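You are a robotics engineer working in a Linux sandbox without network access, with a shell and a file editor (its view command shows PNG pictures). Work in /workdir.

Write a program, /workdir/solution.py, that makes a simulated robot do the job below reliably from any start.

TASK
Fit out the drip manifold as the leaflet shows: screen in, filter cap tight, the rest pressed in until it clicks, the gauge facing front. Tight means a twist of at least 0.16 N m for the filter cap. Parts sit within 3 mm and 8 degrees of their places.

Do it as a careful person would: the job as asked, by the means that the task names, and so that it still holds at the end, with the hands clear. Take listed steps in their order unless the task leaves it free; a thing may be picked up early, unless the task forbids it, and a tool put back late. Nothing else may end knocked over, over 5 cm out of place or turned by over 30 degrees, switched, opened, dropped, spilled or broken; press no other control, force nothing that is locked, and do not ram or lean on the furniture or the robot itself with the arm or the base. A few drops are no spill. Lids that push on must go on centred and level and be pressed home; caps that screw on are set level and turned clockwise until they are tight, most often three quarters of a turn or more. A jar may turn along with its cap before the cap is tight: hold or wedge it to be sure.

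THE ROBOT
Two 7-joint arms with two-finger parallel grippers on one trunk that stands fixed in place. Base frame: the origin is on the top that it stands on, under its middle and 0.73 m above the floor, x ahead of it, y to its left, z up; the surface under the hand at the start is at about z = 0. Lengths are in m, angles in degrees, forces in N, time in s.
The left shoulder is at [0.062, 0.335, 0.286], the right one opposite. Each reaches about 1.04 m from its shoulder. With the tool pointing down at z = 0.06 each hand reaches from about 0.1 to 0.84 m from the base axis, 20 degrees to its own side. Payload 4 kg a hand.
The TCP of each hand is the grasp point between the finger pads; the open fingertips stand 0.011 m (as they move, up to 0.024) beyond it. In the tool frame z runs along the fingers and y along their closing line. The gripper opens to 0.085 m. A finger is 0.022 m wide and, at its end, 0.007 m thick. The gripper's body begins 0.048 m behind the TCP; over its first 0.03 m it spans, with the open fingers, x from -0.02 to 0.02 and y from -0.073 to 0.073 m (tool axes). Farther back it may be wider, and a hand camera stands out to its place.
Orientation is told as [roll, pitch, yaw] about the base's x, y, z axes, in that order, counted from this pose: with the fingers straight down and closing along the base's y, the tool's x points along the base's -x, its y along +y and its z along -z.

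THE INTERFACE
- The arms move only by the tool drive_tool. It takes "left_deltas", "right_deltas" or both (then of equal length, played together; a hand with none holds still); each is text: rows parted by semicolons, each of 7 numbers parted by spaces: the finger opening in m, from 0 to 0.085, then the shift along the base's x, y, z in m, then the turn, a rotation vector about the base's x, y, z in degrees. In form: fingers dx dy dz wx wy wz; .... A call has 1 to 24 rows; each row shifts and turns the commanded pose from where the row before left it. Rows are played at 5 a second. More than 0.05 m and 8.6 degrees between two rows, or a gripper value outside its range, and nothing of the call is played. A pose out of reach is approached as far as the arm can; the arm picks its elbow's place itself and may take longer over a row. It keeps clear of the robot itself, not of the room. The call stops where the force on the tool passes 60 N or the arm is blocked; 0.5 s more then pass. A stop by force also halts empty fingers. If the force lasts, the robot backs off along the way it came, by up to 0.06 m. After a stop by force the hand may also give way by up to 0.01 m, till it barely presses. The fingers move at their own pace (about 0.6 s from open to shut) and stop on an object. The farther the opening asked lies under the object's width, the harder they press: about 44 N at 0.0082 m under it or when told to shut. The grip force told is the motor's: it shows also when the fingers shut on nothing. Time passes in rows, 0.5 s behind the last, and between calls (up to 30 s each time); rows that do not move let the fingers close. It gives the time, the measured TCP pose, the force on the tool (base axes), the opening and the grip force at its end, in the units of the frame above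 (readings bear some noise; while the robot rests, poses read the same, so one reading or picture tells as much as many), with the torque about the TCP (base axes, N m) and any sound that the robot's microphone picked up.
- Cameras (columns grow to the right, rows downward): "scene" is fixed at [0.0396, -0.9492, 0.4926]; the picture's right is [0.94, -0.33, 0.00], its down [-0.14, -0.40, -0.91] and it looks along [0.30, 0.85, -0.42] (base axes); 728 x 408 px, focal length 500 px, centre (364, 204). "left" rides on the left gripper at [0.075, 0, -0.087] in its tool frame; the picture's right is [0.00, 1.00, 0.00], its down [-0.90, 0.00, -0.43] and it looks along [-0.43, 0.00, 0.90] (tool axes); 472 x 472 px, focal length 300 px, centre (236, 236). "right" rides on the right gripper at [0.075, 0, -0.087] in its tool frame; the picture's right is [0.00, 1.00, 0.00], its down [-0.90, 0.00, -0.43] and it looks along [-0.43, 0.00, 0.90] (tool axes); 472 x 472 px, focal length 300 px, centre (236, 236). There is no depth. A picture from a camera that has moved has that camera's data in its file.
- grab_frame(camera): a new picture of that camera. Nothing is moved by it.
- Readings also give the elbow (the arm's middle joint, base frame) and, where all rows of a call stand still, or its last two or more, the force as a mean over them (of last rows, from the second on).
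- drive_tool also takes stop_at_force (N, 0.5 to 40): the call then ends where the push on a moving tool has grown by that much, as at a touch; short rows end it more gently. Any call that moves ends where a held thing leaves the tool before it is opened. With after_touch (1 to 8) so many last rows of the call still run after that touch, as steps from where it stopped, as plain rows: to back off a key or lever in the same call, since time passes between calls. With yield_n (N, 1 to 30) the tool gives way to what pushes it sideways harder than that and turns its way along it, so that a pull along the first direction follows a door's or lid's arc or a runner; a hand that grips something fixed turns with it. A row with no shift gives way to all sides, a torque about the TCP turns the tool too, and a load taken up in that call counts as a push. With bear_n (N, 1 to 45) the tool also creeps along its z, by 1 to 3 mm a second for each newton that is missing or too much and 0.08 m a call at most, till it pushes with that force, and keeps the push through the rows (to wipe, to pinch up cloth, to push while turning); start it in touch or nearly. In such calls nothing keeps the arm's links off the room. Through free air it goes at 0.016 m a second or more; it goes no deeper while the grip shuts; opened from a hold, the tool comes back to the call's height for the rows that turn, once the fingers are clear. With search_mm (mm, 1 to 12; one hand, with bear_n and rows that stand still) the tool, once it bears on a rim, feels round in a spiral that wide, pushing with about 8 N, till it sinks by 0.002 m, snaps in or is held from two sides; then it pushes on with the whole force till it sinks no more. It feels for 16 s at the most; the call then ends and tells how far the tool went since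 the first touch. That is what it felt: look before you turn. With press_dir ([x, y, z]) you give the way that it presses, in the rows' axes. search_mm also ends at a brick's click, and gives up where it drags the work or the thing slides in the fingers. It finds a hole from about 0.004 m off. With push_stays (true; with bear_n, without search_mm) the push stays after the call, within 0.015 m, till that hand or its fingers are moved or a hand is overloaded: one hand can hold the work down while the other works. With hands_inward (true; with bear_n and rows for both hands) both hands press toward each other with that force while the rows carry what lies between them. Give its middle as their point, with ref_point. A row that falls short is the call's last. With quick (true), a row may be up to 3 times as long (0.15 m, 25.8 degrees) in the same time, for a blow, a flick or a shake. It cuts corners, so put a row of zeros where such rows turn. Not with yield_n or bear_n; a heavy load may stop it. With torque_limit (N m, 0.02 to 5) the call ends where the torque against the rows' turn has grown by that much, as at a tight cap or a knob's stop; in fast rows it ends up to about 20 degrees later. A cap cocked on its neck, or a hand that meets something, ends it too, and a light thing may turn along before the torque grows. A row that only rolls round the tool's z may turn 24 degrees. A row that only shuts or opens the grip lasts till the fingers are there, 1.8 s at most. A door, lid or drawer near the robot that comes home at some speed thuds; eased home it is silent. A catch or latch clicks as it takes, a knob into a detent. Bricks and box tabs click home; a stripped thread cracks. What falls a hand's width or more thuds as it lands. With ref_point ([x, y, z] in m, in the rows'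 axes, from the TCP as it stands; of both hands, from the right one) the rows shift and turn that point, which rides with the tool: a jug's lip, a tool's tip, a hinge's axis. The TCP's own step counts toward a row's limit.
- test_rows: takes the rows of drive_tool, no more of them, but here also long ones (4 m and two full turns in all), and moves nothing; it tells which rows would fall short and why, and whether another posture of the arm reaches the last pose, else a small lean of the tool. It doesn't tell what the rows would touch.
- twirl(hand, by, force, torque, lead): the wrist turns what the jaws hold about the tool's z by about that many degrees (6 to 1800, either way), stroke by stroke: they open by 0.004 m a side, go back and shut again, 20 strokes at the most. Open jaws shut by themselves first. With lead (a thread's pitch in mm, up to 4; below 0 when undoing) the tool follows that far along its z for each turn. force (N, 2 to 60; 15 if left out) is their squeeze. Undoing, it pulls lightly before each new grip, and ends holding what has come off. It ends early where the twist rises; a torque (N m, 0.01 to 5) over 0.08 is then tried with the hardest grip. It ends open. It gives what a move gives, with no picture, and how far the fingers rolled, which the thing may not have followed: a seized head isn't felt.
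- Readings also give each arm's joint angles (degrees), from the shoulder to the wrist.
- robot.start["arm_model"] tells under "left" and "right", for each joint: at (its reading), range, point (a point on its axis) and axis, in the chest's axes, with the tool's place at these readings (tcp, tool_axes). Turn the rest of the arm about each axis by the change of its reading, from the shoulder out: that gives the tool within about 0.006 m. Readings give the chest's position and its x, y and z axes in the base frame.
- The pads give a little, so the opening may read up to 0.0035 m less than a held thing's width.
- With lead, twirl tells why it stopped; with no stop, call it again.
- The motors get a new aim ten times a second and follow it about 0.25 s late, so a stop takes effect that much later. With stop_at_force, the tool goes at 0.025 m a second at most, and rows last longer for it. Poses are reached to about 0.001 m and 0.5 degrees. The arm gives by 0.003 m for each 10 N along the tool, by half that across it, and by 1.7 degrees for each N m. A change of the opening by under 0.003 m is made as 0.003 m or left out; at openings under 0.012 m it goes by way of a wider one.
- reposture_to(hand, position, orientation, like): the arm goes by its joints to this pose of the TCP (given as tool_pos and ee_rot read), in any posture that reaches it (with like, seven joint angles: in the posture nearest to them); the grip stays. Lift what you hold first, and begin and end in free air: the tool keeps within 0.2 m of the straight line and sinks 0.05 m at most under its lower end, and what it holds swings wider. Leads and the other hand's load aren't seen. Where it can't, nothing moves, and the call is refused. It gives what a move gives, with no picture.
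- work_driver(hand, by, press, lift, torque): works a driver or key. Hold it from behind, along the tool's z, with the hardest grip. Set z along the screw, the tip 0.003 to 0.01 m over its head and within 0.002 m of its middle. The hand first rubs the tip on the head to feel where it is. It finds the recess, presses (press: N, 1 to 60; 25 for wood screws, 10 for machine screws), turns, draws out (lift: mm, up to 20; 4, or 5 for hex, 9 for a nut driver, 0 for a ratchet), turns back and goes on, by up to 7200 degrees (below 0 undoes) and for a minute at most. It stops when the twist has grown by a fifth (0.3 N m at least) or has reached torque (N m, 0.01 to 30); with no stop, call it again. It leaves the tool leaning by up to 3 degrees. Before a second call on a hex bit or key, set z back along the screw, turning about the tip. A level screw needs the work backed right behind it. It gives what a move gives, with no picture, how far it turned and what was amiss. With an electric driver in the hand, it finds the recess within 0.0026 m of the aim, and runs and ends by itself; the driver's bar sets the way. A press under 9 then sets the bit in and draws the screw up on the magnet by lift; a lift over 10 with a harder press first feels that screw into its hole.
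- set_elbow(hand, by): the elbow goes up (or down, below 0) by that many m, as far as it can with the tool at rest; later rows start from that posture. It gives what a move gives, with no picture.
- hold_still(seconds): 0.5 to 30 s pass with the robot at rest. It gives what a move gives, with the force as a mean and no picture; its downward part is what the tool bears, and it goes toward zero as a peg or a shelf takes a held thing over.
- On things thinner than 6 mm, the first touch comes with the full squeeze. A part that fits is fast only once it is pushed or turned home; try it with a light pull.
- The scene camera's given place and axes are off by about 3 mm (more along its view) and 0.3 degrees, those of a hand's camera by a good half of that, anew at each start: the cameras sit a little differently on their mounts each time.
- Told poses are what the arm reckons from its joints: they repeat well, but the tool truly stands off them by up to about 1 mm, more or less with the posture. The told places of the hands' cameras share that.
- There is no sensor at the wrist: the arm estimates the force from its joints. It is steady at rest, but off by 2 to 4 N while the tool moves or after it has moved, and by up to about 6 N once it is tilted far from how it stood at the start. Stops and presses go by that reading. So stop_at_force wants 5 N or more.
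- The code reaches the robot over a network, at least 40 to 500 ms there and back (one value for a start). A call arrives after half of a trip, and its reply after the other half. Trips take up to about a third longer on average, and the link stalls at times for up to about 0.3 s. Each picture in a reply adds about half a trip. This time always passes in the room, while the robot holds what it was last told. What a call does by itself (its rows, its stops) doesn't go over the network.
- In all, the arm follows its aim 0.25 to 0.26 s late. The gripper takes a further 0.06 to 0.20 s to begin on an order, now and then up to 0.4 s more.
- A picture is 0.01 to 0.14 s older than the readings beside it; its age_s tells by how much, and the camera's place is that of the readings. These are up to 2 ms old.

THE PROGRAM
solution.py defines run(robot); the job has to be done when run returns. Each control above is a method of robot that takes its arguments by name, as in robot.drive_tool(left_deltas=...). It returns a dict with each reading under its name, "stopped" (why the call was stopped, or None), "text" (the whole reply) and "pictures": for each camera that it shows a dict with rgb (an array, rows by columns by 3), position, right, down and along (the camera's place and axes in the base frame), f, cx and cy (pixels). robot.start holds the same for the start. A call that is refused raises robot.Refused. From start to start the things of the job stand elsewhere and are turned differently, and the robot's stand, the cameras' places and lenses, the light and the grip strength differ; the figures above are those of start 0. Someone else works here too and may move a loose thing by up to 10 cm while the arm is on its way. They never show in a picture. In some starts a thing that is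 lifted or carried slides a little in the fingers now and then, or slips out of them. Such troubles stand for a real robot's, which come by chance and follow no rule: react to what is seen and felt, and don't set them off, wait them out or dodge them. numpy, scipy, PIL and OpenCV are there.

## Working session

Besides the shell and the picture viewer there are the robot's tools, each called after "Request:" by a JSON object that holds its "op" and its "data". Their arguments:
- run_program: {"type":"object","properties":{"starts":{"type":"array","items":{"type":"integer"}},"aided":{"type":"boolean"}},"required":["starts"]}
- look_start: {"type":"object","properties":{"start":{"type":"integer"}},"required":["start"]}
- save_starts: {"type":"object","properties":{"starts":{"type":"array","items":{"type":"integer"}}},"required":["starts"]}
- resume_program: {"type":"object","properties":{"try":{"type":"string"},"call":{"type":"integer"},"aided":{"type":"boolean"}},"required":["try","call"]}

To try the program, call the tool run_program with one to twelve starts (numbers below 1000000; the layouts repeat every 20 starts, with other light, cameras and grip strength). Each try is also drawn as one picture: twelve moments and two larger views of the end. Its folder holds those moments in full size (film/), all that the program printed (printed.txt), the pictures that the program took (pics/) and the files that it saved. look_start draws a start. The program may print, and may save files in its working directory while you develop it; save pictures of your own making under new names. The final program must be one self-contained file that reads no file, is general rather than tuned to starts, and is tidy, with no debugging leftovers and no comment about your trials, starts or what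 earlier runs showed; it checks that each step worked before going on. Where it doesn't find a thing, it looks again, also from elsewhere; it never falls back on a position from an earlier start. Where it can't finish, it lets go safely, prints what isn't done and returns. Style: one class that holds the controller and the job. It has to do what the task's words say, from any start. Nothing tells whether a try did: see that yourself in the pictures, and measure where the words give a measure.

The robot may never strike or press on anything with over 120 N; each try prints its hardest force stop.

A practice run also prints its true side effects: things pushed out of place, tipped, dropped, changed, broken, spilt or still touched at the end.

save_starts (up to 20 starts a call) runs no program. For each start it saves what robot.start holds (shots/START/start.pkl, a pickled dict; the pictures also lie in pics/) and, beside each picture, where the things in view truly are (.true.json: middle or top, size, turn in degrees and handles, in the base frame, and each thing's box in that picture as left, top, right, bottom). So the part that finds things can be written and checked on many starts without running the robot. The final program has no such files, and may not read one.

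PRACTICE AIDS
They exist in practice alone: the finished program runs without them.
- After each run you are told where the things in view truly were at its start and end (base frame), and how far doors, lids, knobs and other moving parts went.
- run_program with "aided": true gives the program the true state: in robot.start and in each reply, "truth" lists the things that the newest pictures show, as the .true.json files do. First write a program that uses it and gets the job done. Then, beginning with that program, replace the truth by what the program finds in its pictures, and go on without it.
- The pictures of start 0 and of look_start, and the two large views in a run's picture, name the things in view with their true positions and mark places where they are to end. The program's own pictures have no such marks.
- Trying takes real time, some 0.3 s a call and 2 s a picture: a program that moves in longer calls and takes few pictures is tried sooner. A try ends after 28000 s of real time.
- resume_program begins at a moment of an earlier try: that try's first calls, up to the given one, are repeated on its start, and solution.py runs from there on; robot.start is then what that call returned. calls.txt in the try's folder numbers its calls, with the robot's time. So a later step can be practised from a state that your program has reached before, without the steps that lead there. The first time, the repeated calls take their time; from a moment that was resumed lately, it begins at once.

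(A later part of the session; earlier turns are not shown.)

Request:
{"op": "run_program", "data": {"starts": [110,102,123,131,132,136,133,135,137,128,121,143], "aided": true}}

```text
start 110: the program ran to its end; ended at 894 s after 425 calls; force stops 0; side effects: none; picture: runs/030_start110/film.png
truly, at the start (base frame, m): drip manifold middle [0.275, 0.13, 0.043], turned -90.0 degrees; filter screen middle [0.363, 0.503, 0.04], turned -163.0 degrees; filter cap middle [0.225, 0.485, 0.025], turned -157.0 degrees; valve handle middle [0.178, 0.366, 0.017], turned -134.0 degrees; pressure gauge middle [0.345, 0.39, 0.045], turned -90.0 degrees; blue dripper middle [0.269, -0.204, 0.018], turned -40.0 degrees; green dripper middle [0.157, -0.06, 0.018], turned 128.0 degrees; black stopper middle [0.396, -0.095, 0.017], turned 108.0 degrees; yellow dripper middle [0.225, -0.219, 0.03], turned -90.0 degrees; yellow dripper middle [0.392, -0.165, 0.018], turned 86.0 degrees; blue dripper middle [0.261, -0.122, 0.018], turned -9.0 degrees; green dripper middle [0.41, -0.239, 0.018], turned 110.0 degrees; black stopper middle [0.167, 0.085, 0.017], turned -56.0 degrees; manifold work board middle [0.325, 0.13, 0.012], turned -90.0 degrees; manifold leaflet middle [0.598, 0.13, 0.138], turned -90.0 degrees
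truly, at the end (base frame, m): drip manifold middle [0.275, 0.13, 0.043], turned -90.0 degrees; filter cap middle [0.275, 0.208, 0.083], turned -55.0 degrees; valve handle middle [0.275, 0.27, 0.073], turned -90.0 degrees; pressure gauge middle [0.275, 0.142, 0.088], turned -89.0 degrees; blue dripper middle [0.24, 0.068, 0.074], turned -45.0 degrees; green dripper middle [0.31, -0.008, 0.074], turned -17.0 degrees; black stopper middle [0.24, -0.008, 0.07], turned -56.0 degrees; yellow dripper middle [0.31, 0.068, 0.074], turned -136.0 degrees; yellow dripper middle [0.24, -0.046, 0.074], turned 0.0 degrees; blue dripper middle [0.31, 0.03, 0.074], turned -44.0 degrees; green dripper middle [0.24, 0.03, 0.074], turned -45.0 degrees; black stopper middle [0.31, -0.046, 0.07], turned -45.0 degrees; blue cloth middle [0.239, -0.389, 0.017], its own corners [[0.225, -0.384, 0.001], [0.292, -0.405, 0.001], [0.356, -0.356, 0.001], [0.164, -0.334, 0.001]], 28% lying open
Setback: the right hand did not arrive: there is no clear way.
Setback: the right hand did not arrive: there is no clear way.
The manifold is fitted out.

start 102: the program ran to its end; ended at 972 s after 441 calls; force stops 0; side effects: none; picture: runs/030_start102/film.png
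truly, at the start (base frame, m): drip manifold middle [0.325, 0.03, 0.043], turned -90.0 degrees; filter screen middle [0.395, 0.38, 0.04], turned -90.0 degrees; filter cap middle [0.267, 0.385, 0.025], turned 12.0 degrees; valve handle middle [0.19, 0.298, 0.008], turned -87.0 degrees; pressure gauge middle [0.395, 0.29, 0.045], turned -90.0 degrees; blue dripper middle [0.317, -0.216, 0.019], turned 41.0 degrees; green dripper middle [0.187, -0.058, 0.01], turned 139.0 degrees; black stopper middle [0.442, -0.258, 0.017], turned 89.0 degrees; yellow dripper middle [0.235, -0.052, 0.019], turned 31.0 degrees; yellow dripper middle [0.405, -0.369, 0.019], turned -10.0 degrees; blue dripper middle [0.214, -0.379, 0.019], turned -93.0 degrees; green dripper middle [0.438, -0.218, 0.019], turned 16.0 degrees; black stopper middle [0.314, -0.292, 0.017], turned 69.0 degrees; manifold leaflet middle [0.648, 0.03, 0.138], turned -90.0 degrees; manifold work board middle [0.375, 0.03, 0.012], turned -90.0 degrees; blue cloth middle [0.289, -0.489, 0.017], its own corners [[0.275, -0.484, 0.001], [0.342, -0.505, 0.001], [0.406, -0.456, 0.001], [0.214, -0.434, 0.001]], 28% lying open
truly, at the end (base frame, m): drip manifold middle [0.325, 0.03, 0.043], turned -90.0 degrees; filter cap middle [0.325, 0.108, 0.083], turned -16.0 degrees; valve handle middle [0.326, 0.17, 0.073], turned 90.0 degrees; pressure gauge middle [0.325, 0.042, 0.088], turned -90.0 degrees; blue dripper middle [0.29, -0.032, 0.074], turned -166.0 degrees; green dripper middle [0.36, -0.108, 0.074], turned 15.0 degrees; black stopper middle [0.36, -0.146, 0.07], turned -15.0 degrees; yellow dripper middle [0.36, -0.032, 0.074], turned 134.0 degrees; yellow dripper middle [0.29, -0.146, 0.074], turned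 75.0 degrees; blue dripper middle [0.36, -0.07, 0.074], turned -120.0 degrees; green dripper middle [0.29, -0.07, 0.074], turned 90.0 degrees; black stopper middle [0.29, -0.108, 0.07], turned 0.0 degrees; blue cloth middle [0.289, -0.489, 0.017], its own corners [[0.275, -0.484, 0.001], [0.342, -0.505, 0.001], [0.406, -0.456, 0.001], [0.214, -0.434, 0.001]], 28% lying open
The manifold is fitted out.

start 123: the program ran to its end; ended at 978 s after 476 calls; force stops 0; side effects: none; picture: runs/030_start123/film.png
truly, at the start (base frame, m): drip manifold middle [0.311, 0.011, 0.041], turned 23.0 degrees; filter screen middle [0.407, 0.278, 0.04], turned 149.0 degrees; filter cap middle [0.285, 0.28, 0.025], turned -90.0 degrees; valve handle middle [0.206, 0.328, 0.017], turned -47.0 degrees; pressure gauge middle [0.395, 0.19, 0.045], turned -90.0 degrees; blue dripper middle [0.397, -0.289, 0.019], turned 34.0 degrees; green dripper middle [0.214, -0.217, 0.019], turned -133.0 degrees; black stopper middle [0.382, -0.326, 0.017], turned -174.0 degrees; yellow dripper middle [0.307, -0.406, 0.019], turned -157.0 degrees; yellow dripper middle [0.345, -0.275, 0.019], turned 86.0 degrees; blue dripper middle [0.249, -0.174, 0.019], turned -156.0 degrees; green dripper middle [0.486, -0.313, 0.019], turned 163.0 degrees; black stopper middle [0.292, -0.222, 0.017], turned 147.0 degrees; manifold leaflet middle [0.652, -0.045, 0.138], turned -90.0 degrees; manifold work board middle [0.375, -0.07, 0.012], turned -90.0 degrees
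truly, at the end (base frame, m): drip manifold middle [0.311, 0.01, 0.041], turned 23.0 degrees; filter cap middle [0.239, -0.02, 0.081], turned -78.0 degrees; pressure gauge middle [0.299, 0.006, 0.086], turned 23.0 degrees; blue dripper middle [0.389, 0.081, 0.073], turned 111.0 degrees; green dripper middle [0.424, 0.096, 0.074], turned 98.0 degrees; black stopper middle [0.451, 0.032, 0.07], turned -67.0 degrees; yellow dripper middle [0.486, 0.046, 0.075], turned -6.0 degrees; yellow dripper middle [0.354, 0.067, 0.073], turned 54.0 degrees; blue dripper middle [0.381, 0.002, 0.073], turned -51.0 degrees; green dripper middle [0.416, 0.017, 0.074], turned -156.0 degrees; black stopper middle [0.459, 0.111, 0.07], turned 67.0 degrees; blue cloth middle [0.289, -0.589, 0.017], its own corners [[0.275, -0.584, 0.001], [0.342, -0.605, 0.001], [0.406, -0.556, 0.001], [0.214, -0.534, 0.001]], 28% lying open
Setback: the yellow cannot be grasped where it is.
The manifold is fitted out.

start 131: the program ran to its end; ended at 1522 s after 760 calls; force stops 0; side effects: drip jet on the floor; picture: runs/030_start131/film.png
truly, at the start (base frame, m): drip manifold middle [0.275, 0.08, 0.043], turned -90.0 degrees; filter screen middle [0.345, 0.43, 0.04], turned -90.0 degrees; filter cap middle [0.235, 0.43, 0.025], turned -90.0 degrees; valve handle middle [0.201, 0.326, 0.017], turned 145.0 degrees; pressure gauge middle [0.345, 0.34, 0.045], turned -90.0 degrees; blue dripper middle [0.37, -0.284, 0.018], turned -24.0 degrees; green dripper middle [0.127, -0.107, 0.01], turned -81.0 degrees; black stopper middle [0.411, -0.242, 0.017], turned 77.0 degrees; yellow dripper middle [0.166, -0.329, 0.018], turned 16.0 degrees; yellow dripper middle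 [0.271, -0.142, 0.018], turned 92.0 degrees; blue dripper middle [0.254, -0.308, 0.02], turned 28.0 degrees; green dripper middle [0.268, -0.259, 0.018], turned 148.0 degrees; black stopper middle [0.253, -0.181, 0.017], turned 121.0 degrees; manifold leaflet middle [0.602, 0.052, 0.138], turned -89.0 degrees; manifold work board middle [0.325, 0.08, 0.012], turned -90.0 degrees
truly, at the end (base frame, m): drip manifold middle [0.275, 0.08, 0.043], turned -90.0 degrees; filter cap middle [0.275, 0.158, 0.083], turned -148.0 degrees; valve handle middle [0.275, 0.22, 0.073], turned 90.0 degrees; pressure gauge middle [0.275, 0.092, 0.088], turned -90.0 degrees; blue dripper middle [0.31, -0.02, 0.074], turned -90.0 degrees; green dripper middle [0.31, -0.058, 0.074], turned 136.0 degrees; black stopper middle [0.31, -0.096, 0.07], turned 30.0 degrees; yellow dripper middle [0.31, 0.018, 0.074], turned -120.0 degrees; blue dripper middle [0.24, 0.018, 0.074], turned -60.0 degrees; green dripper middle [0.24, -0.02, 0.074], turned 61.0 degrees; black stopper middle [0.24, -0.058, 0.07], turned 0.0 degrees; manifold leaflet middle [0.602, 0.052, 0.138], turned -89.0 degrees; blue cloth middle [0.239, -0.439, 0.017], its own corners [[0.225, -0.434, 0.001], [0.292, -0.455, 0.001], [0.356, -0.406, 0.001], [0.164, -0.384, 0.001]], 28% lying open
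Setback: the yellow slipped out of the fingers.
Setback: no loose yellow is seen.
Setback: no loose yellow is seen.
CUT

start 132: the program ran to its end; ended at 1276 s after 624 calls; force stops 0; side effects: drip jet on the floor; picture: runs/030_start132/film.png
truly, at the start (base frame, m): drip manifold middle [0.326, 0.047, 0.041], turned -15.0 degrees; filter screen middle [0.405, 0.412, 0.04], turned 76.0 degrees; filter cap middle [0.285, 0.43, 0.025], turned -90.0 degrees; valve handle middle [0.21, 0.288, 0.017], turned -88.0 degrees; pressure gauge middle [0.449, 0.287, 0.018], turned 163.0 degrees; blue dripper middle [0.431, -0.21, 0.018], turned 178.0 degrees; green dripper middle [0.299, -0.148, 0.018], turned -102.0 degrees; black stopper middle [0.465, -0.269, 0.017], turned -90.0 degrees; yellow dripper middle [0.308, -0.242, 0.018], turned 130.0 degrees; yellow dripper middle [0.313, -0.304, 0.018], turned 144.0 degrees; blue dripper middle [0.178, -0.329, 0.01], turned 162.0 degrees; green dripper middle [0.386, -0.239, 0.018], turned 139.0 degrees; black stopper middle [0.308, -0.187, 0.017], turned 129.0 degrees; manifold work board middle [0.375, 0.08, 0.012], turned -90.0 degrees; blue cloth middle [0.289, -0.439, 0.017], its own corners [[0.275, -0.434, 0.001], [0.342, -0.455, 0.001], [0.406, -0.406, 0.001], [0.214, -0.384, 0.001]], 28% lying open; manifold leaflet middle [0.655, 0.061, 0.138], turned -89.0 degrees
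truly, at the end (base frame, m): drip manifold middle [0.326, 0.047, 0.041], turned -15.0 degrees; green dripper middle [0.468, 0.046, 0.074], turned 44.0 degrees; black stopper middle [0.465, -0.269, 0.017], turned -90.0 degrees; yellow dripper middle [-0.574, 0.502, -0.72], turned 20.0 degrees; blue dripper middle [0.178, -0.329, 0.01], turned 162.0 degrees; green dripper middle [0.386, -0.239, 0.018], turned 139.0 degrees; blue cloth middle [0.289, -0.439, 0.017], its own corners [[0.275, -0.434, 0.001], [0.342, -0.455, 0.001], [0.406, -0.406, 0.001], [0.214, -0.384, 0.001]], 28% lying open
Setback: the yellow slipped out of the fingers.
Setback: list index out of range.
Setback: list index out of range.
Setback: list index out of range.
Setback: list index out of range.
Setback: list index out of range.
Setback: no loose yellow is seen.
Setback: list index out of range.
Setback: list index out of range.
Setback: list index out of range.
Setback: list index out of range.
Setback: no loose yellow is seen.
Not done: stopper at (176, 35), blue at (62, -35), green at (100, -35), stopper at (138, -35), yellow at (176, -35)

start 136: the program ran to its end; ended at 933 s after 441 calls; force stops 0; side effects: none; picture: runs/030_start136/film.png
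truly, at the start (base frame, m): drip manifold middle [0.325, 0.08, 0.043], turned -90.0 degrees; filter screen middle [0.395, 0.43, 0.04], turned -90.0 degrees; filter cap middle [0.285, 0.43, 0.025], turned -90.0 degrees; valve handle middle [0.215, 0.36, 0.017], turned -156.0 degrees; pressure gauge middle [0.395, 0.34, 0.045], turned -90.0 degrees; blue dripper middle [0.445, -0.232, 0.019], turned 56.0 degrees; green dripper middle [0.231, 0.01, 0.019], turned -11.0 degrees; black stopper middle [0.382, -0.329, 0.017], turned -15.0 degrees; yellow dripper middle [0.308, -0.257, 0.019], turned -20.0 degrees; yellow dripper middle [0.327, -0.312, 0.019], turned -26.0 degrees; blue dripper middle [0.275, -0.316, 0.03], turned -90.0 degrees; green dripper middle [0.479, -0.164, 0.019], turned 175.0 degrees; black stopper middle [0.24, -0.329, 0.017], turned -51.0 degrees; manifold leaflet middle [0.648, 0.08, 0.138], turned -90.0 degrees; manifold work board middle [0.375, 0.08, 0.012], turned -90.0 degrees; blue cloth middle [0.289, -0.439, 0.017], its own corners [[0.275, -0.434, 0.001], [0.342, -0.455, 0.001], [0.406, -0.406, 0.001], [0.214, -0.384, 0.001]], 28% lying open
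truly, at the end (base frame, m): drip manifold middle [0.326, 0.08, 0.043], turned -90.0 degrees; filter cap middle [0.326, 0.158, 0.083], turned 107.0 degrees; valve handle middle [0.326, 0.22, 0.073], turned -90.0 degrees; pressure gauge middle [0.326, 0.092, 0.088], turned -89.0 degrees; blue dripper middle [0.29, 0.018, 0.074], turned -165.0 degrees; green dripper middle [0.29, -0.02, 0.074], turned -60.0 degrees; black stopper middle [0.36, -0.096, 0.07], turned -75.0 degrees; yellow dripper middle [0.36, 0.018, 0.074], turned 1.0 degrees; yellow dripper middle [0.29, -0.096, 0.074], turned 0.0 degrees; blue dripper middle [0.36, -0.02, 0.074], turned -77.0 degrees; green dripper middle [0.36, -0.058, 0.074], turned 151.0 degrees; black stopper middle [0.29, -0.058, 0.07], turned -8.0 degrees; blue cloth middle [0.289, -0.439, 0.017], its own corners [[0.275, -0.434, 0.001], [0.342, -0.455, 0.001], [0.406, -0.406, 0.001], [0.214, -0.384, 0.001]], 28% lying open
The manifold is fitted out.

start 133: the program ran to its end; ended at 1739 s after 760 calls; force stops 0; side effects: drip jet is still touched; picture: runs/030_start133/film.png
truly, at the start (base frame, m): drip manifold middle [0.325, 0.08, 0.043], turned -90.0 degrees; filter screen middle [0.395, 0.43, 0.04], turned -90.0 degrees; filter cap middle [0.285, 0.43, 0.025], turned -90.0 degrees; pressure gauge middle [0.373, 0.383, 0.018], turned 151.0 degrees; blue dripper middle [0.321, -0.253, 0.018], turned -19.0 degrees; green dripper middle [0.177, -0.111, 0.01], turned 162.0 degrees; black stopper middle [0.402, -0.174, 0.017], turned -79.0 degrees; yellow dripper middle [0.275, -0.269, 0.03], turned -90.0 degrees; yellow dripper middle [0.3, -0.199, 0.018], turned -20.0 degrees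; blue dripper middle [0.317, -0.315, 0.018], turned -43.0 degrees; green dripper middle [0.431, -0.125, 0.018], turned 33.0 degrees; black stopper middle [0.275, -0.222, 0.026], turned -90.0 degrees; manifold leaflet middle [0.652, 0.064, 0.138], turned -89.0 degrees; manifold work board middle [0.375, 0.08, 0.012], turned -90.0 degrees; blue cloth middle [0.289, -0.439, 0.017], its own corners [[0.275, -0.434, 0.001], [0.342, -0.455, 0.001], [0.406, -0.406, 0.001], [0.214, -0.384, 0.001]], 28% lying open
truly, at the end (base frame, m): drip manifold middle [0.326, 0.08, 0.043], turned -90.0 degrees; filter cap middle [0.326, 0.158, 0.083], turned -6.0 degrees; pressure gauge middle [0.326, 0.092, 0.088], turned -90.0 degrees; blue dripper middle [0.29, 0.018, 0.074], turned -89.0 degrees; black stopper middle [0.29, -0.058, 0.07], turned 15.0 degrees; yellow dripper middle [0.36, 0.018, 0.074], turned -118.0 degrees; yellow dripper middle [0.474, -0.141, 0.018], turned 120.0 degrees; blue dripper middle [0.36, -0.02, 0.074], turned -121.0 degrees; green dripper middle [0.36, -0.058, 0.074], turned -60.0 degrees; black stopper middle [0.36, -0.096, 0.07], turned -51.0 degrees; manifold work board middle [0.375, 0.08, 0.012], turned -90.0 degrees; manifold leaflet middle [0.652, 0.064, 0.138], turned -89.0 degrees; blue cloth middle [0.289, -0.439, 0.017], its own corners [[0.275, -0.434, 0.001], [0.342, -0.455, 0.001], [0.406, -0.406, 0.001], [0.214, -0.384, 0.001]], 28% lying open
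Setback: the green was no longer where it had been seen.
Setback: the left hand did not arrive: there is no clear way.
Setback: the green was no longer where it had been seen.
Setback: no loose green is seen.
Setback: the yellow slipped out of the fingers.
CUT

start 135: the program ran to its end; ended at 924 s after 425 calls; force stops 0; side effects: none; picture: runs/030_start135/film.png
truly, at the start (base frame, m): drip manifold middle [0.275, 0.08, 0.043], turned -90.0 degrees; filter screen middle [0.345, 0.43, 0.04], turned -90.0 degrees; filter cap middle [0.235, 0.43, 0.025], turned -90.0 degrees; valve handle middle [0.162, 0.316, 0.017], turned 38.0 degrees; pressure gauge middle [0.345, 0.34, 0.045], turned -90.0 degrees; blue dripper middle [0.338, -0.296, 0.018], turned 115.0 degrees; green dripper middle [0.162, -0.072, 0.018], turned 39.0 degrees; black stopper middle [0.39, -0.139, 0.017], turned 85.0 degrees; yellow dripper middle [0.225, -0.269, 0.03], turned -90.0 degrees; yellow dripper middle [0.341, -0.195, 0.018], turned 11.0 degrees; blue dripper middle [0.228, -0.143, 0.018], turned 144.0 degrees; green dripper middle [0.414, -0.176, 0.018], turned 49.0 degrees; black stopper middle [0.258, -0.196, 0.017], turned -32.0 degrees; manifold leaflet middle [0.602, 0.043, 0.138], turned -90.0 degrees; manifold work board middle [0.325, 0.08, 0.012], turned -90.0 degrees
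truly, at the end (base frame, m): drip manifold middle [0.275, 0.08, 0.043], turned -90.0 degrees; green dripper middle [0.31, -0.058, 0.074], turned -14.0 degrees; black stopper middle [0.31, -0.096, 0.07], turned -16.0 degrees; yellow dripper middle [0.24, -0.096, 0.074], turned -30.0 degrees; blue dripper middle [0.24, 0.018, 0.074], turned 0.0 degrees; green dripper middle [0.24, -0.02, 0.074], turned -31.0 degrees; black stopper middle [0.24, -0.058, 0.07], turned -30.0 degrees; blue cloth middle [0.239, -0.439, 0.017], its own corners [[0.225, -0.434, 0.001], [0.292, -0.455, 0.001], [0.356, -0.406, 0.001], [0.164, -0.384, 0.001]], 28% lying open
The manifold is fitted out.

start 137: the program ran to its end; ended at 1110 s after 520 calls; force stops 0; side effects: none; picture: runs/030_start137/film.png
truly, at the start (base frame, m): drip manifold middle [0.325, 0.13, 0.043], turned -90.0 degrees; filter screen middle [0.395, 0.48, 0.04], turned -90.0 degrees; filter cap middle [0.285, 0.48, 0.025], turned -90.0 degrees; pressure gauge middle [0.395, 0.39, 0.045], turned -90.0 degrees; blue dripper middle [0.317, -0.247, 0.019], turned 173.0 degrees; green dripper middle [0.275, -0.125, 0.03], turned -90.0 degrees; black stopper middle [0.404, -0.178, 0.017], turned 20.0 degrees; yellow dripper middle [0.209, 0.026, 0.018], turned -9.0 degrees; yellow dripper middle [0.317, -0.157, 0.018], turned -23.0 degrees; blue dripper middle [0.275, -0.266, 0.03], turned -90.0 degrees; green dripper middle [0.452, -0.162, 0.019], turned -59.0 degrees; black stopper middle [0.197, -0.062, 0.01], turned 169.0 degrees; manifold leaflet middle [0.654, 0.11, 0.138], turned -89.0 degrees; manifold work board middle [0.375, 0.13, 0.012], turned -90.0 degrees
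truly, at the end (base frame, m): drip manifold middle [0.326, 0.13, 0.043], turned -90.0 degrees; filter cap middle [0.326, 0.208, 0.083], turned -151.0 degrees; pressure gauge middle [0.326, 0.142, 0.088], turned -90.0 degrees; blue dripper middle [0.29, 0.068, 0.074], turned -1.0 degrees; green dripper middle [0.36, -0.008, 0.074], turned -157.0 degrees; black stopper middle [0.36, -0.046, 0.07], turned -60.0 degrees; yellow dripper middle [0.36, 0.068, 0.074], turned 29.0 degrees; yellow dripper middle [0.29, -0.046, 0.074], turned -30.0 degrees; blue dripper middle [0.36, 0.03, 0.074], turned -51.0 degrees; green dripper middle [0.29, 0.03, 0.074], turned 28.0 degrees; black stopper middle [0.29, -0.008, 0.07], turned -1.0 degrees; blue cloth middle [0.289, -0.389, 0.017], its own corners [[0.275, -0.384, 0.001], [0.342, -0.405, 0.001], [0.406, -0.356, 0.001], [0.214, -0.334, 0.001]], 28% lying open
Setback: the gauge did not go in.
While recovering: the left hand did not arrive: it fell short.
Setback: the right hand did not arrive: it fell short.
Setback: the gauge was no longer where it had been seen.
The manifold is fitted out.

start 128: the program ran to its end; ended at 940 s after 436 calls; force stops 0; side effects: none; picture: runs/030_start128/film.png
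truly, at the start (base frame, m): drip manifold middle [0.325, -0.02, 0.043], turned -90.0 degrees; filter screen middle [0.395, 0.33, 0.04], turned -90.0 degrees; filter cap middle [0.297, 0.341, 0.025], turned -2.0 degrees; valve handle middle [0.214, 0.287, 0.017], turned -53.0 degrees; pressure gauge middle [0.395, 0.24, 0.045], turned -90.0 degrees; blue dripper middle [0.32, -0.381, 0.019], turned -43.0 degrees; green dripper middle [0.178, -0.167, 0.01], turned 41.0 degrees; black stopper middle [0.457, -0.241, 0.017], turned 77.0 degrees; yellow dripper middle [0.275, -0.369, 0.03], turned -90.0 degrees; yellow dripper middle [0.419, -0.229, 0.019], turned -16.0 degrees; blue dripper middle [0.275, -0.416, 0.03], turned -90.0 degrees; green dripper middle [0.414, -0.361, 0.019], turned 47.0 degrees; black stopper middle [0.231, -0.118, 0.017], turned -60.0 degrees; manifold work board middle [0.375, -0.02, 0.012], turned -90.0 degrees; manifold leaflet middle [0.648, -0.02, 0.138], turned -90.0 degrees; blue cloth middle [0.289, -0.539, 0.017], its own corners [[0.275, -0.534, 0.001], [0.342, -0.555, 0.001], [0.406, -0.506, 0.001], [0.214, -0.484, 0.001]], 28% lying open
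truly, at the end (base frame, m): drip manifold middle [0.326, -0.02, 0.043], turned -90.0 degrees; filter cap middle [0.326, 0.058, 0.083], turned -59.0 degrees; pressure gauge middle [0.326, -0.008, 0.088], turned -90.0 degrees; blue dripper middle [0.291, -0.082, 0.074], turned 0.0 degrees; green dripper middle [0.361, -0.158, 0.074], turned 15.0 degrees; black stopper middle [0.36, -0.196, 0.07], turned -17.0 degrees; yellow dripper middle [0.361, -0.082, 0.074], turned -30.0 degrees; yellow dripper middle [0.29, -0.196, 0.074], turned 29.0 degrees; blue dripper middle [0.361, -0.12, 0.074], turned -39.0 degrees; green dripper middle [0.291, -0.12, 0.074], turned -30.0 degrees; black stopper middle [0.291, -0.158, 0.07], turned -2.0 degrees; blue cloth middle [0.289, -0.539, 0.017], its own corners [[0.275, -0.534, 0.001], [0.342, -0.555, 0.001], [0.406, -0.506, 0.001], [0.214, -0.484, 0.001]], 28% lying open
Setback: the handle was no longer where it had been seen.
Setback: the left hand did not arrive: it fell short.
The manifold is fitted out.

start 121: the program ran to its end; ended at 960 s after 436 calls; force stops 0; side effects: none; picture: runs/030_start121/film.png
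truly, at the start (base frame, m): drip manifold middle [0.325, -0.07, 0.043], turned -90.0 degrees; filter screen middle [0.408, 0.296, 0.04], turned 149.0 degrees; filter cap middle [0.271, 0.296, 0.025], turned 96.0 degrees; valve handle middle [0.214, 0.191, 0.017], turned -77.0 degrees; pressure gauge middle [0.395, 0.19, 0.045], turned -90.0 degrees; blue dripper middle [0.319, -0.365, 0.019], turned -65.0 degrees; green dripper middle [0.219, -0.142, 0.018], turned 103.0 degrees; black stopper middle [0.485, -0.352, 0.017], turned -29.0 degrees; yellow dripper middle [0.275, -0.419, 0.03], turned -90.0 degrees; yellow dripper middle [0.398, -0.431, 0.018], turned -15.0 degrees; blue dripper middle [0.195, -0.463, 0.01], turned 94.0 degrees; green dripper middle [0.431, -0.274, 0.018], turned 41.0 degrees; black stopper middle [0.275, -0.372, 0.026], turned -90.0 degrees; manifold leaflet middle [0.648, -0.07, 0.138], turned -90.0 degrees; blue cloth middle [0.289, -0.589, 0.017], its own corners [[0.275, -0.584, 0.001], [0.342, -0.605, 0.001], [0.406, -0.556, 0.001], [0.214, -0.534, 0.001]], 28% lying open; manifold work board middle [0.375, -0.07, 0.012], turned -90.0 degrees
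truly, at the end (base frame, m): drip manifold middle [0.326, -0.07, 0.043], turned -90.0 degrees; filter cap middle [0.326, 0.008, 0.083], turned -99.0 degrees; valve handle middle [0.326, 0.07, 0.073], turned -90.0 degrees; pressure gauge middle [0.326, -0.058, 0.088], turned -90.0 degrees; blue dripper middle [0.291, -0.132, 0.074], turned -89.0 degrees; green dripper middle [0.29, -0.17, 0.074], turned -30.0 degrees; black stopper middle [0.29, -0.208, 0.07], turned 149.0 degrees; yellow dripper middle [0.361, -0.132, 0.074], turned 104.0 degrees; yellow dripper middle [0.29, -0.246, 0.074], turned 30.0 degrees; blue dripper middle [0.36, -0.17, 0.074], turned 31.0 degrees; green dripper middle [0.36, -0.208, 0.074], turned -45.0 degrees; black stopper middle [0.36, -0.246, 0.07], turned -129.0 degrees; blue cloth middle [0.289, -0.589, 0.017], its own corners [[0.275, -0.584, 0.001], [0.342, -0.605, 0.001], [0.406, -0.556, 0.001], [0.214, -0.534, 0.001]], 28% lying open
Setback: the handle was no longer where it had been seen.
The manifold is fitted out.

start 143: the program ran to its end; ended at 794 s after 390 calls; force stops 0; side effects: none; picture: runs/030_start143/film.png
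truly, at the start (base frame, m): drip manifold middle [0.311, 0.011, 0.041], turned 23.0 degrees; filter screen middle [0.407, 0.278, 0.04], turned 149.0 degrees; filter cap middle [0.285, 0.28, 0.025], turned -90.0 degrees; valve handle middle [0.206, 0.328, 0.017], turned -47.0 degrees; pressure gauge middle [0.395, 0.19, 0.045], turned -90.0 degrees; blue dripper middle [0.397, -0.289, 0.019], turned 34.0 degrees; green dripper middle [0.214, -0.217, 0.019], turned -133.0 degrees; black stopper middle [0.382, -0.326, 0.017], turned -174.0 degrees; yellow dripper middle [0.307, -0.406, 0.019], turned -157.0 degrees; yellow dripper middle [0.345, -0.275, 0.019], turned 86.0 degrees; blue dripper middle [0.249, -0.174, 0.019], turned -156.0 degrees; green dripper middle [0.486, -0.313, 0.019], turned 163.0 degrees; black stopper middle [0.292, -0.222, 0.017], turned 147.0 degrees; manifold leaflet middle [0.652, -0.045, 0.138], turned -90.0 degrees; manifold work board middle [0.375, -0.07, 0.012], turned -90.0 degrees; blue cloth middle [0.289, -0.589, 0.017], its own corners [[0.275, -0.584, 0.001], [0.342, -0.605, 0.001], [0.406, -0.556, 0.001], [0.214, -0.534, 0.001]], 28% lying open
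truly, at the end (base frame, m): drip manifold middle [0.311, 0.011, 0.041], turned 23.0 degrees; filter cap middle [0.238, -0.019, 0.081], turned -107.0 degrees; pressure gauge middle [0.299, 0.006, 0.086], turned 23.0 degrees; blue dripper middle [0.389, 0.082, 0.073], turned 112.0 degrees; green dripper middle [0.424, 0.096, 0.074], turned 142.0 degrees; black stopper middle [0.38, -0.327, 0.017], turned -175.0 degrees; yellow dripper middle [0.302, -0.401, 0.018], turned 136.0 degrees; yellow dripper middle [0.354, 0.067, 0.073], turned -83.0 degrees; green dripper middle [0.539, -0.285, 0.018], turned 101.0 degrees; blue cloth middle [0.289, -0.589, 0.017], its own corners [[0.275, -0.584, 0.001], [0.342, -0.605, 0.001], [0.406, -0.556, 0.001], [0.214, -0.534, 0.001]], 28% lying open
Setback: the cap slipped out of the fingers.
Setback: list index out of range.
Setback: list index out of range.
Setback: list index out of range.
Setback: list index out of range.
Setback: list index out of range.
Setback: list index out of range.
Setback: list index out of range.
Setback: list index out of range.
Not done: blue at (62, -35), green at (100, -35), stopper at (138, -35), yellow at (176, -35)
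```

```bash
cd /workdir; grep -m1 "IndexError" runs/030_start143/log.txt | cut -c1-900; grep -m1 "IndexError" runs/030_start132/log.txt | cut -c1-900; for r in 131 132; do echo == $r; grep -m1 -B7 -A12 "SETBACK.*slipped" runs/030_start$r/log.txt | cut -c1-210; done
```

```text
 348   719   SETBACK ['                                  ~~~~~~~~~~~~^^^^^^^^^^^^^^^^^^^^^^^^^^^^', '  File "solution.py", line 1334, in plan', '    drawback, placements = self.free_placements(KINDS[name], thing.pose[:3, 3], rests, maps)', '                           ~~~~~~~~~~~~~~~~~~~~^^^^^^^^^^^^^^^^^^^^^^^^^^^^^^^^^^^^^^^^^^^^^', '  File "solution.py", line 1314, in free_placements', '    return (np.repeat(merit[chosen[0]] - merit[chosen], len(rests)) / 40,', '                            ~~~~~~^^^', 'IndexError: list index out of range']
 260   600   SETBACK ['                                  ~~~~~~~~~~~~^^^^^^^^^^^^^^^^^^^^^^^^^^^^', '  File "solution.py", line 1334, in plan', '    drawback, placements = self.free_placements(KINDS[name], thing.pose[:3, 3], rests, maps)', '                           ~~~~~~~~~~~~~~~~~~~~^^^^^^^^^^^^^^^^^^^^^^^^^^^^^^^^^^^^^^^^^^^^^', '  File "solution.py", line 1314, in free_placements', '    return (np.repeat(merit[chosen[0]] - merit[chosen], len(rests)) / 40,', '                            ~~~~~~^^^', 'IndexError: list index out of range']
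== 131
  16    27       set_e r {'by': 0.3} p [274.6 148.6 182.3] F [1.8, 0.4, 1.1] w 85.0 g 0 ['right hand out of reach, approached as far as the arm can: row 1']
  26    45   v9 note cap[234 430  25] han[200 325  16] gau[344 339  45] scr[345 430  40]
  26    45 board [323.9  79.8] man [274.6  79.8  -0. ] [ -0.2   0.1 -90. ] {'left': array([-1.8,  0.3,  1.4, -0.1, -0.1,  0. ]), 'right': array([ 0.6,  0.4, -0.1,  0.1,  0. , -0. ])}
  30    54   v11 note yel[ 166 -330   18] blu[ 253 -308   21]
  30    54   plan yellow [ 165.6 -329.8   18.5] axis [  3. -10.   0.] t0.86 e0.96 TRUE-est [ 0.4  0.8 -0.5] tilt 90 | left cost 3.7 w 34  lean 38 38 [ 397.7 -160.3   37. ] 1.2s
  31    59       set_e l {'by': 0.3} p [ 242.8 -329.9  111.6] F [1.4, 0.5, -1.8] w 85.0 g 0 ['left hand out of reach, approached as far as the arm can: row 1']
  35    66       drive l {'stop_at_force': 9} p [ 173.2 -327.8   37.3] F [0.1, 1.2, 1.5] w 47.2 g 0 []
  37    68   SETBACK RuntimeError: the yellow slipped out of the fingers
  38    70 STEP screen (-78, 0)
  39    76       drive l {} p [361.5 375.8 147.1] F [-1.0, 1.5, -0.9] w 85.0 g 0 ['heard: thud, thud']
  43    79   v14 note cap[235 430  25] scr[345 430  40] gau[345 339  45] han[200 325  16]
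  43    79   plan screen [345.3 429.5  40.1] axis [-0.  0. 10.] t0.91 e0.79 TRUE-est [-0.3  0.5 -0.1] tilt 0 | left cost 0.2 w 30  lean 15 15 seats 0.4s
  44    84       set_e l {'by': 0.3} p [362.5 484.3 147.1] F [1.6, 1.7, 1.5] w 85.0 g 0 ['left hand out of reach, approached as far as the arm can: row 1']
  48    91       drive l {'stop_at_force': 9} p [347.6 429.   83.9] F [0.4, 1.3, 0.8] w 43.7 g 0 []
  50    93   v15 picked w 29.3 g 21 q [ 12.  28.  34. 118.  -9.  50.  41.]
  52    97   v16 line fit [-1.3  0.6  1.3] 0deg s0.82 TRUE-est [-0.2  0.6  1.3] tilt 1 corr [ 0.9 -0.5 -1.1] z 104.6 q [ 52.  19.  24. 118. -13.  60.  -5.]
  54   101       drive l {'stop_at_force': 6} p [277.3 156.9 144.5] F [0.4, 1.2, -0.6] w 29.3 g 21 []
  55   105       drive l {'stop_at_force': 7} p [276.7 157.  103.7] F [0.3, 2.4, 5.3] w 29.3 g 21 []
  57   108   see_home screen
  59   110   v17 stands True TRUE-est [-0.7  0.2 -0.1] tilt 0
== 132
 163   424 STEP yellow (62, 35)
 168   435   v37 note yel[ 312 -303   18] yel[ 308 -241   18] sto[ 308 -185   17] gre[ 386 -238   18] blu[ 176 -328   10] blu[ 431 -209   19]
 168   435   plan yellow [ 312.3 -303.    18.5] axis [6. 8. 0.] t0.85 e0.98 TRUE-est [ 0.7 -1.  -0.5] tilt 90 | left cost 2.0 w 19  lean 45 44 seats 0.3s
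 172   444       drive l {'stop_at_force': 9} p [ 320.4 -292.9   34.9] F [-0.8, -1.5, -1.1] w 24.1 g 0 []
 174   447   v38 picked w 18.8 g 52 q [ 27.  70. -49.  72.   2.  39.  80.]
 175   450       drive l {} p [ 386.9 -109.5  123.6] F [0.7, -0.5, -0.9] w 5.9 g 0 ['stopped in row 13 (left hand): the held thing left the tool; the commanded pose is now the measured one']
 175   450   travel failed the yellow slipped out of the fingers to [410.1  69.3 109.2] gap [180.9  72.9] q [ 19.  57. -30.  71. -16.  70.  20.] want [[-20.0, 55.0, 73.0, -24.0, 90.0, -27.0], [-20.0, 55.0, 73.0
 175   450   SETBACK RuntimeError: the yellow slipped out of the fingers
 176   451   SEARCH ['yellow'] 1299
 177   453       set_e l {'by': 0.3} p [ 387.1 -109.   183.6] F [0.7, 0.2, -1.4] w 5.9 g 0 ['left hand out of reach, approached as far as the arm can: row 1']
 179   455   v39 note sto[ 465 -270   17] gre[ 385 -240   18] yel[ 307 -243   18] blu[ 431 -210   18] gre[ 298 -148   19] sto[ 307 -187   17]
 181   459   v40 note blu[ 430 -212   18]
 183   462   v41 note yel[ 309 -243   18] yel[  24 -113   10] gre[ 300 -148   18] sto[ 309 -187   17]
 183   462   searched [] 1029
 187   468   v43 note yel[ 308 -242   18] gre[ 386 -239   18] blu[ 432 -209   19] blu[ 176 -329   10] sto[ 308 -186   17] sto[ 466 -269   17] gre[ 299 -146   18]
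 187   468   plan yellow [ 307.8 -241.7   18.5] axis [8. 6. 0.] t0.86 e0.93 TRUE-est [ 0.2 -0.3 -0.5] tilt 90 | left cost 2.2 w 19  lean 52 37 seats 0.3s
 191   476       drive l {'stop_at_force': 9} p [ 319.2 -232.5   35.2] F [-0.1, -0.4, -2.6] w 23.8 g 0 []
 193   479   v44 picked w 18.8 g 52 q [ 22.  73. -45.  69. -11.  54. 105.]
 196   484   v45 line fit [-0.4 -0.6  1.1] 1deg s0.87 TRUE-est [-0.6  0.  -0.8] tilt 1 corr [ 0.5  0.2 -0.7] z 89.5 q [ 28.  54.   4.  71. -18.  91. -20.]
 198   488       drive l {'stop_at_force': 6} p [410.1  64.9  92.7] F [0.7, -0.4, -0.3] w 18.8 g 52 []
```

```bash
cd /workdir && cat tmp/t32.py; grep -m1 -B8 -A28 "SETBACK.*green was no" runs/030_start133/log.txt | grep -v set_e | cut -c1-210
```

```text
import sys,pickle,re,numpy as np
run,name,a,b=sys.argv[1],sys.argv[2],int(sys.argv[3]),int(sys.argv[4]); ex=eval(sys.argv[5]) if len(sys.argv)>5 else []
T=[l.split() for l in open(f'/workdir/runs/{run}/calls.txt') if 'grab_frame' in l]
last=None
for n in range(a,b+1):
    try: d=pickle.load(open(f'/workdir/runs/{run}/v{n:03d}.pkl','rb'))
    except: break
    o=[(tuple(int(round(x*1000)) for x in t['centre']),t['yaw'],t['tilt']) for t in d['truth'] if t['name']==name and t['centre'][2]<.06]
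    o=[x for x in o if all(np.hypot(x[0][0]-e[0],x[0][1]-e[1])>40 for e in ex)]
    if o!=last: print(n,' '.join(T[n-1][:3])[:24],o,'tool',d['tool'][:3,3].round())
    last=o
 204   541   SEARCH ['green'] 1182
 206   544   v47 note yel[ 301 -199   18] blu[ 330 -230   18] sto[ 403 -175   17] gre[402 -80  18]
 206   544   searched [] 1084
 210   551   v49 note gre[ 177 -111   10]
 210   551   plan green [ 176.9 -111.5    9.5] axis [ 9. -3.  0.] t0.73 e0.96 TRUE-est [0.1 0.5 0.5] tilt 90 | left cost 2.4 w 19  lean 15 15 [ 458.6 -235.3   37.2] 1.3s
 213   560   v50 catch green
 214   560   v51 caught False [ 176.9 -111.5    9.5] w 31.5
 214   560   SETBACK RuntimeError: the green was no longer where it had been seen
 220   570   v53 note sto[ 276 -222   26] gre[ 123 -134   10]
 220   570   plan green [ 122.6 -133.9    9.5] axis [-6.  8. -0.] t0.70 e0.98 TRUE-est [-2.6  2.9  0.5] tilt 90 | left cost 3.3 w 34  lean 0 0 [ 450.2 -236.    35.2] 1.7s
 222   577   v54 catch green
 225   580   travel failed the left hand did not arrive: there is no clear way to [ 108.4 -111.6   64.5] gap [ 9.8 47.2] q [ 108.   42.   37.  105.  -35.   45. -101.] want [[-74.0, 39.0, 104.0, -22.0, 43.0, -61
 225   580   SETBACK RuntimeError: the left hand did not arrive: there is no clear way
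 231   591   v58 note gre[  99 -102   10]
 231   591   plan green [  99.4 -101.8    9.5] axis [-6.  8. -0.] t0.58 e0.91 TRUE-est [-0.4  1.8  0.5] tilt 90 | left cost 5.5 w 22 skew lean 32 32 [473.6 127.3  38.2] 1.3s
 233   597   v59 catch green
 234   597   v60 caught False [  99.4 -101.8    9.5] w 34.8
 234   597   SETBACK RuntimeError: the green was no longer where it had been seen
 239   606   v62 note gre[ 82 -80   8]
 239   606   shove green [ 81.5 -79.5   8.2] ('left', array([-24.7, -24.7,   0. ]), array([121.7, -69.1,  28.3])) 4.1s
 241   617       drive l {'stop_at_force': 9} p [122.2 -68.5  28. ] F [0.6, -2.3, 0.5] w 2.7 g 0 []
 242   620       drive l {'stop_at_force': 10} p [  81.6 -107.4   28.3] F [1.5, -0.1, -1.0] w 2.7 g 0 []
 247   628   v64 note
 247   628   v64 note
 247   628   SEARCH ['green'] 1290
 249   633   v65 note blu[ 332 -229   18] yel[ 302 -198   18] sto[ 276 -222   26]
 252   640   v66 note
 254   643   v67 note sto[ 403 -174   17] yel[ 301 -198   19] blu[ 331 -229   18] gre[403 -79  18] sto[ 276 -222   26]
 256   647   v68 note sto[ 275 -222   26]
 259   655   v69 note
 262   663   v70 note gre[403 -79  19]
 264   668   v71 note sto[ 403 -175   17] blu[ 330 -229   19]
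 266   672   v72 note
```

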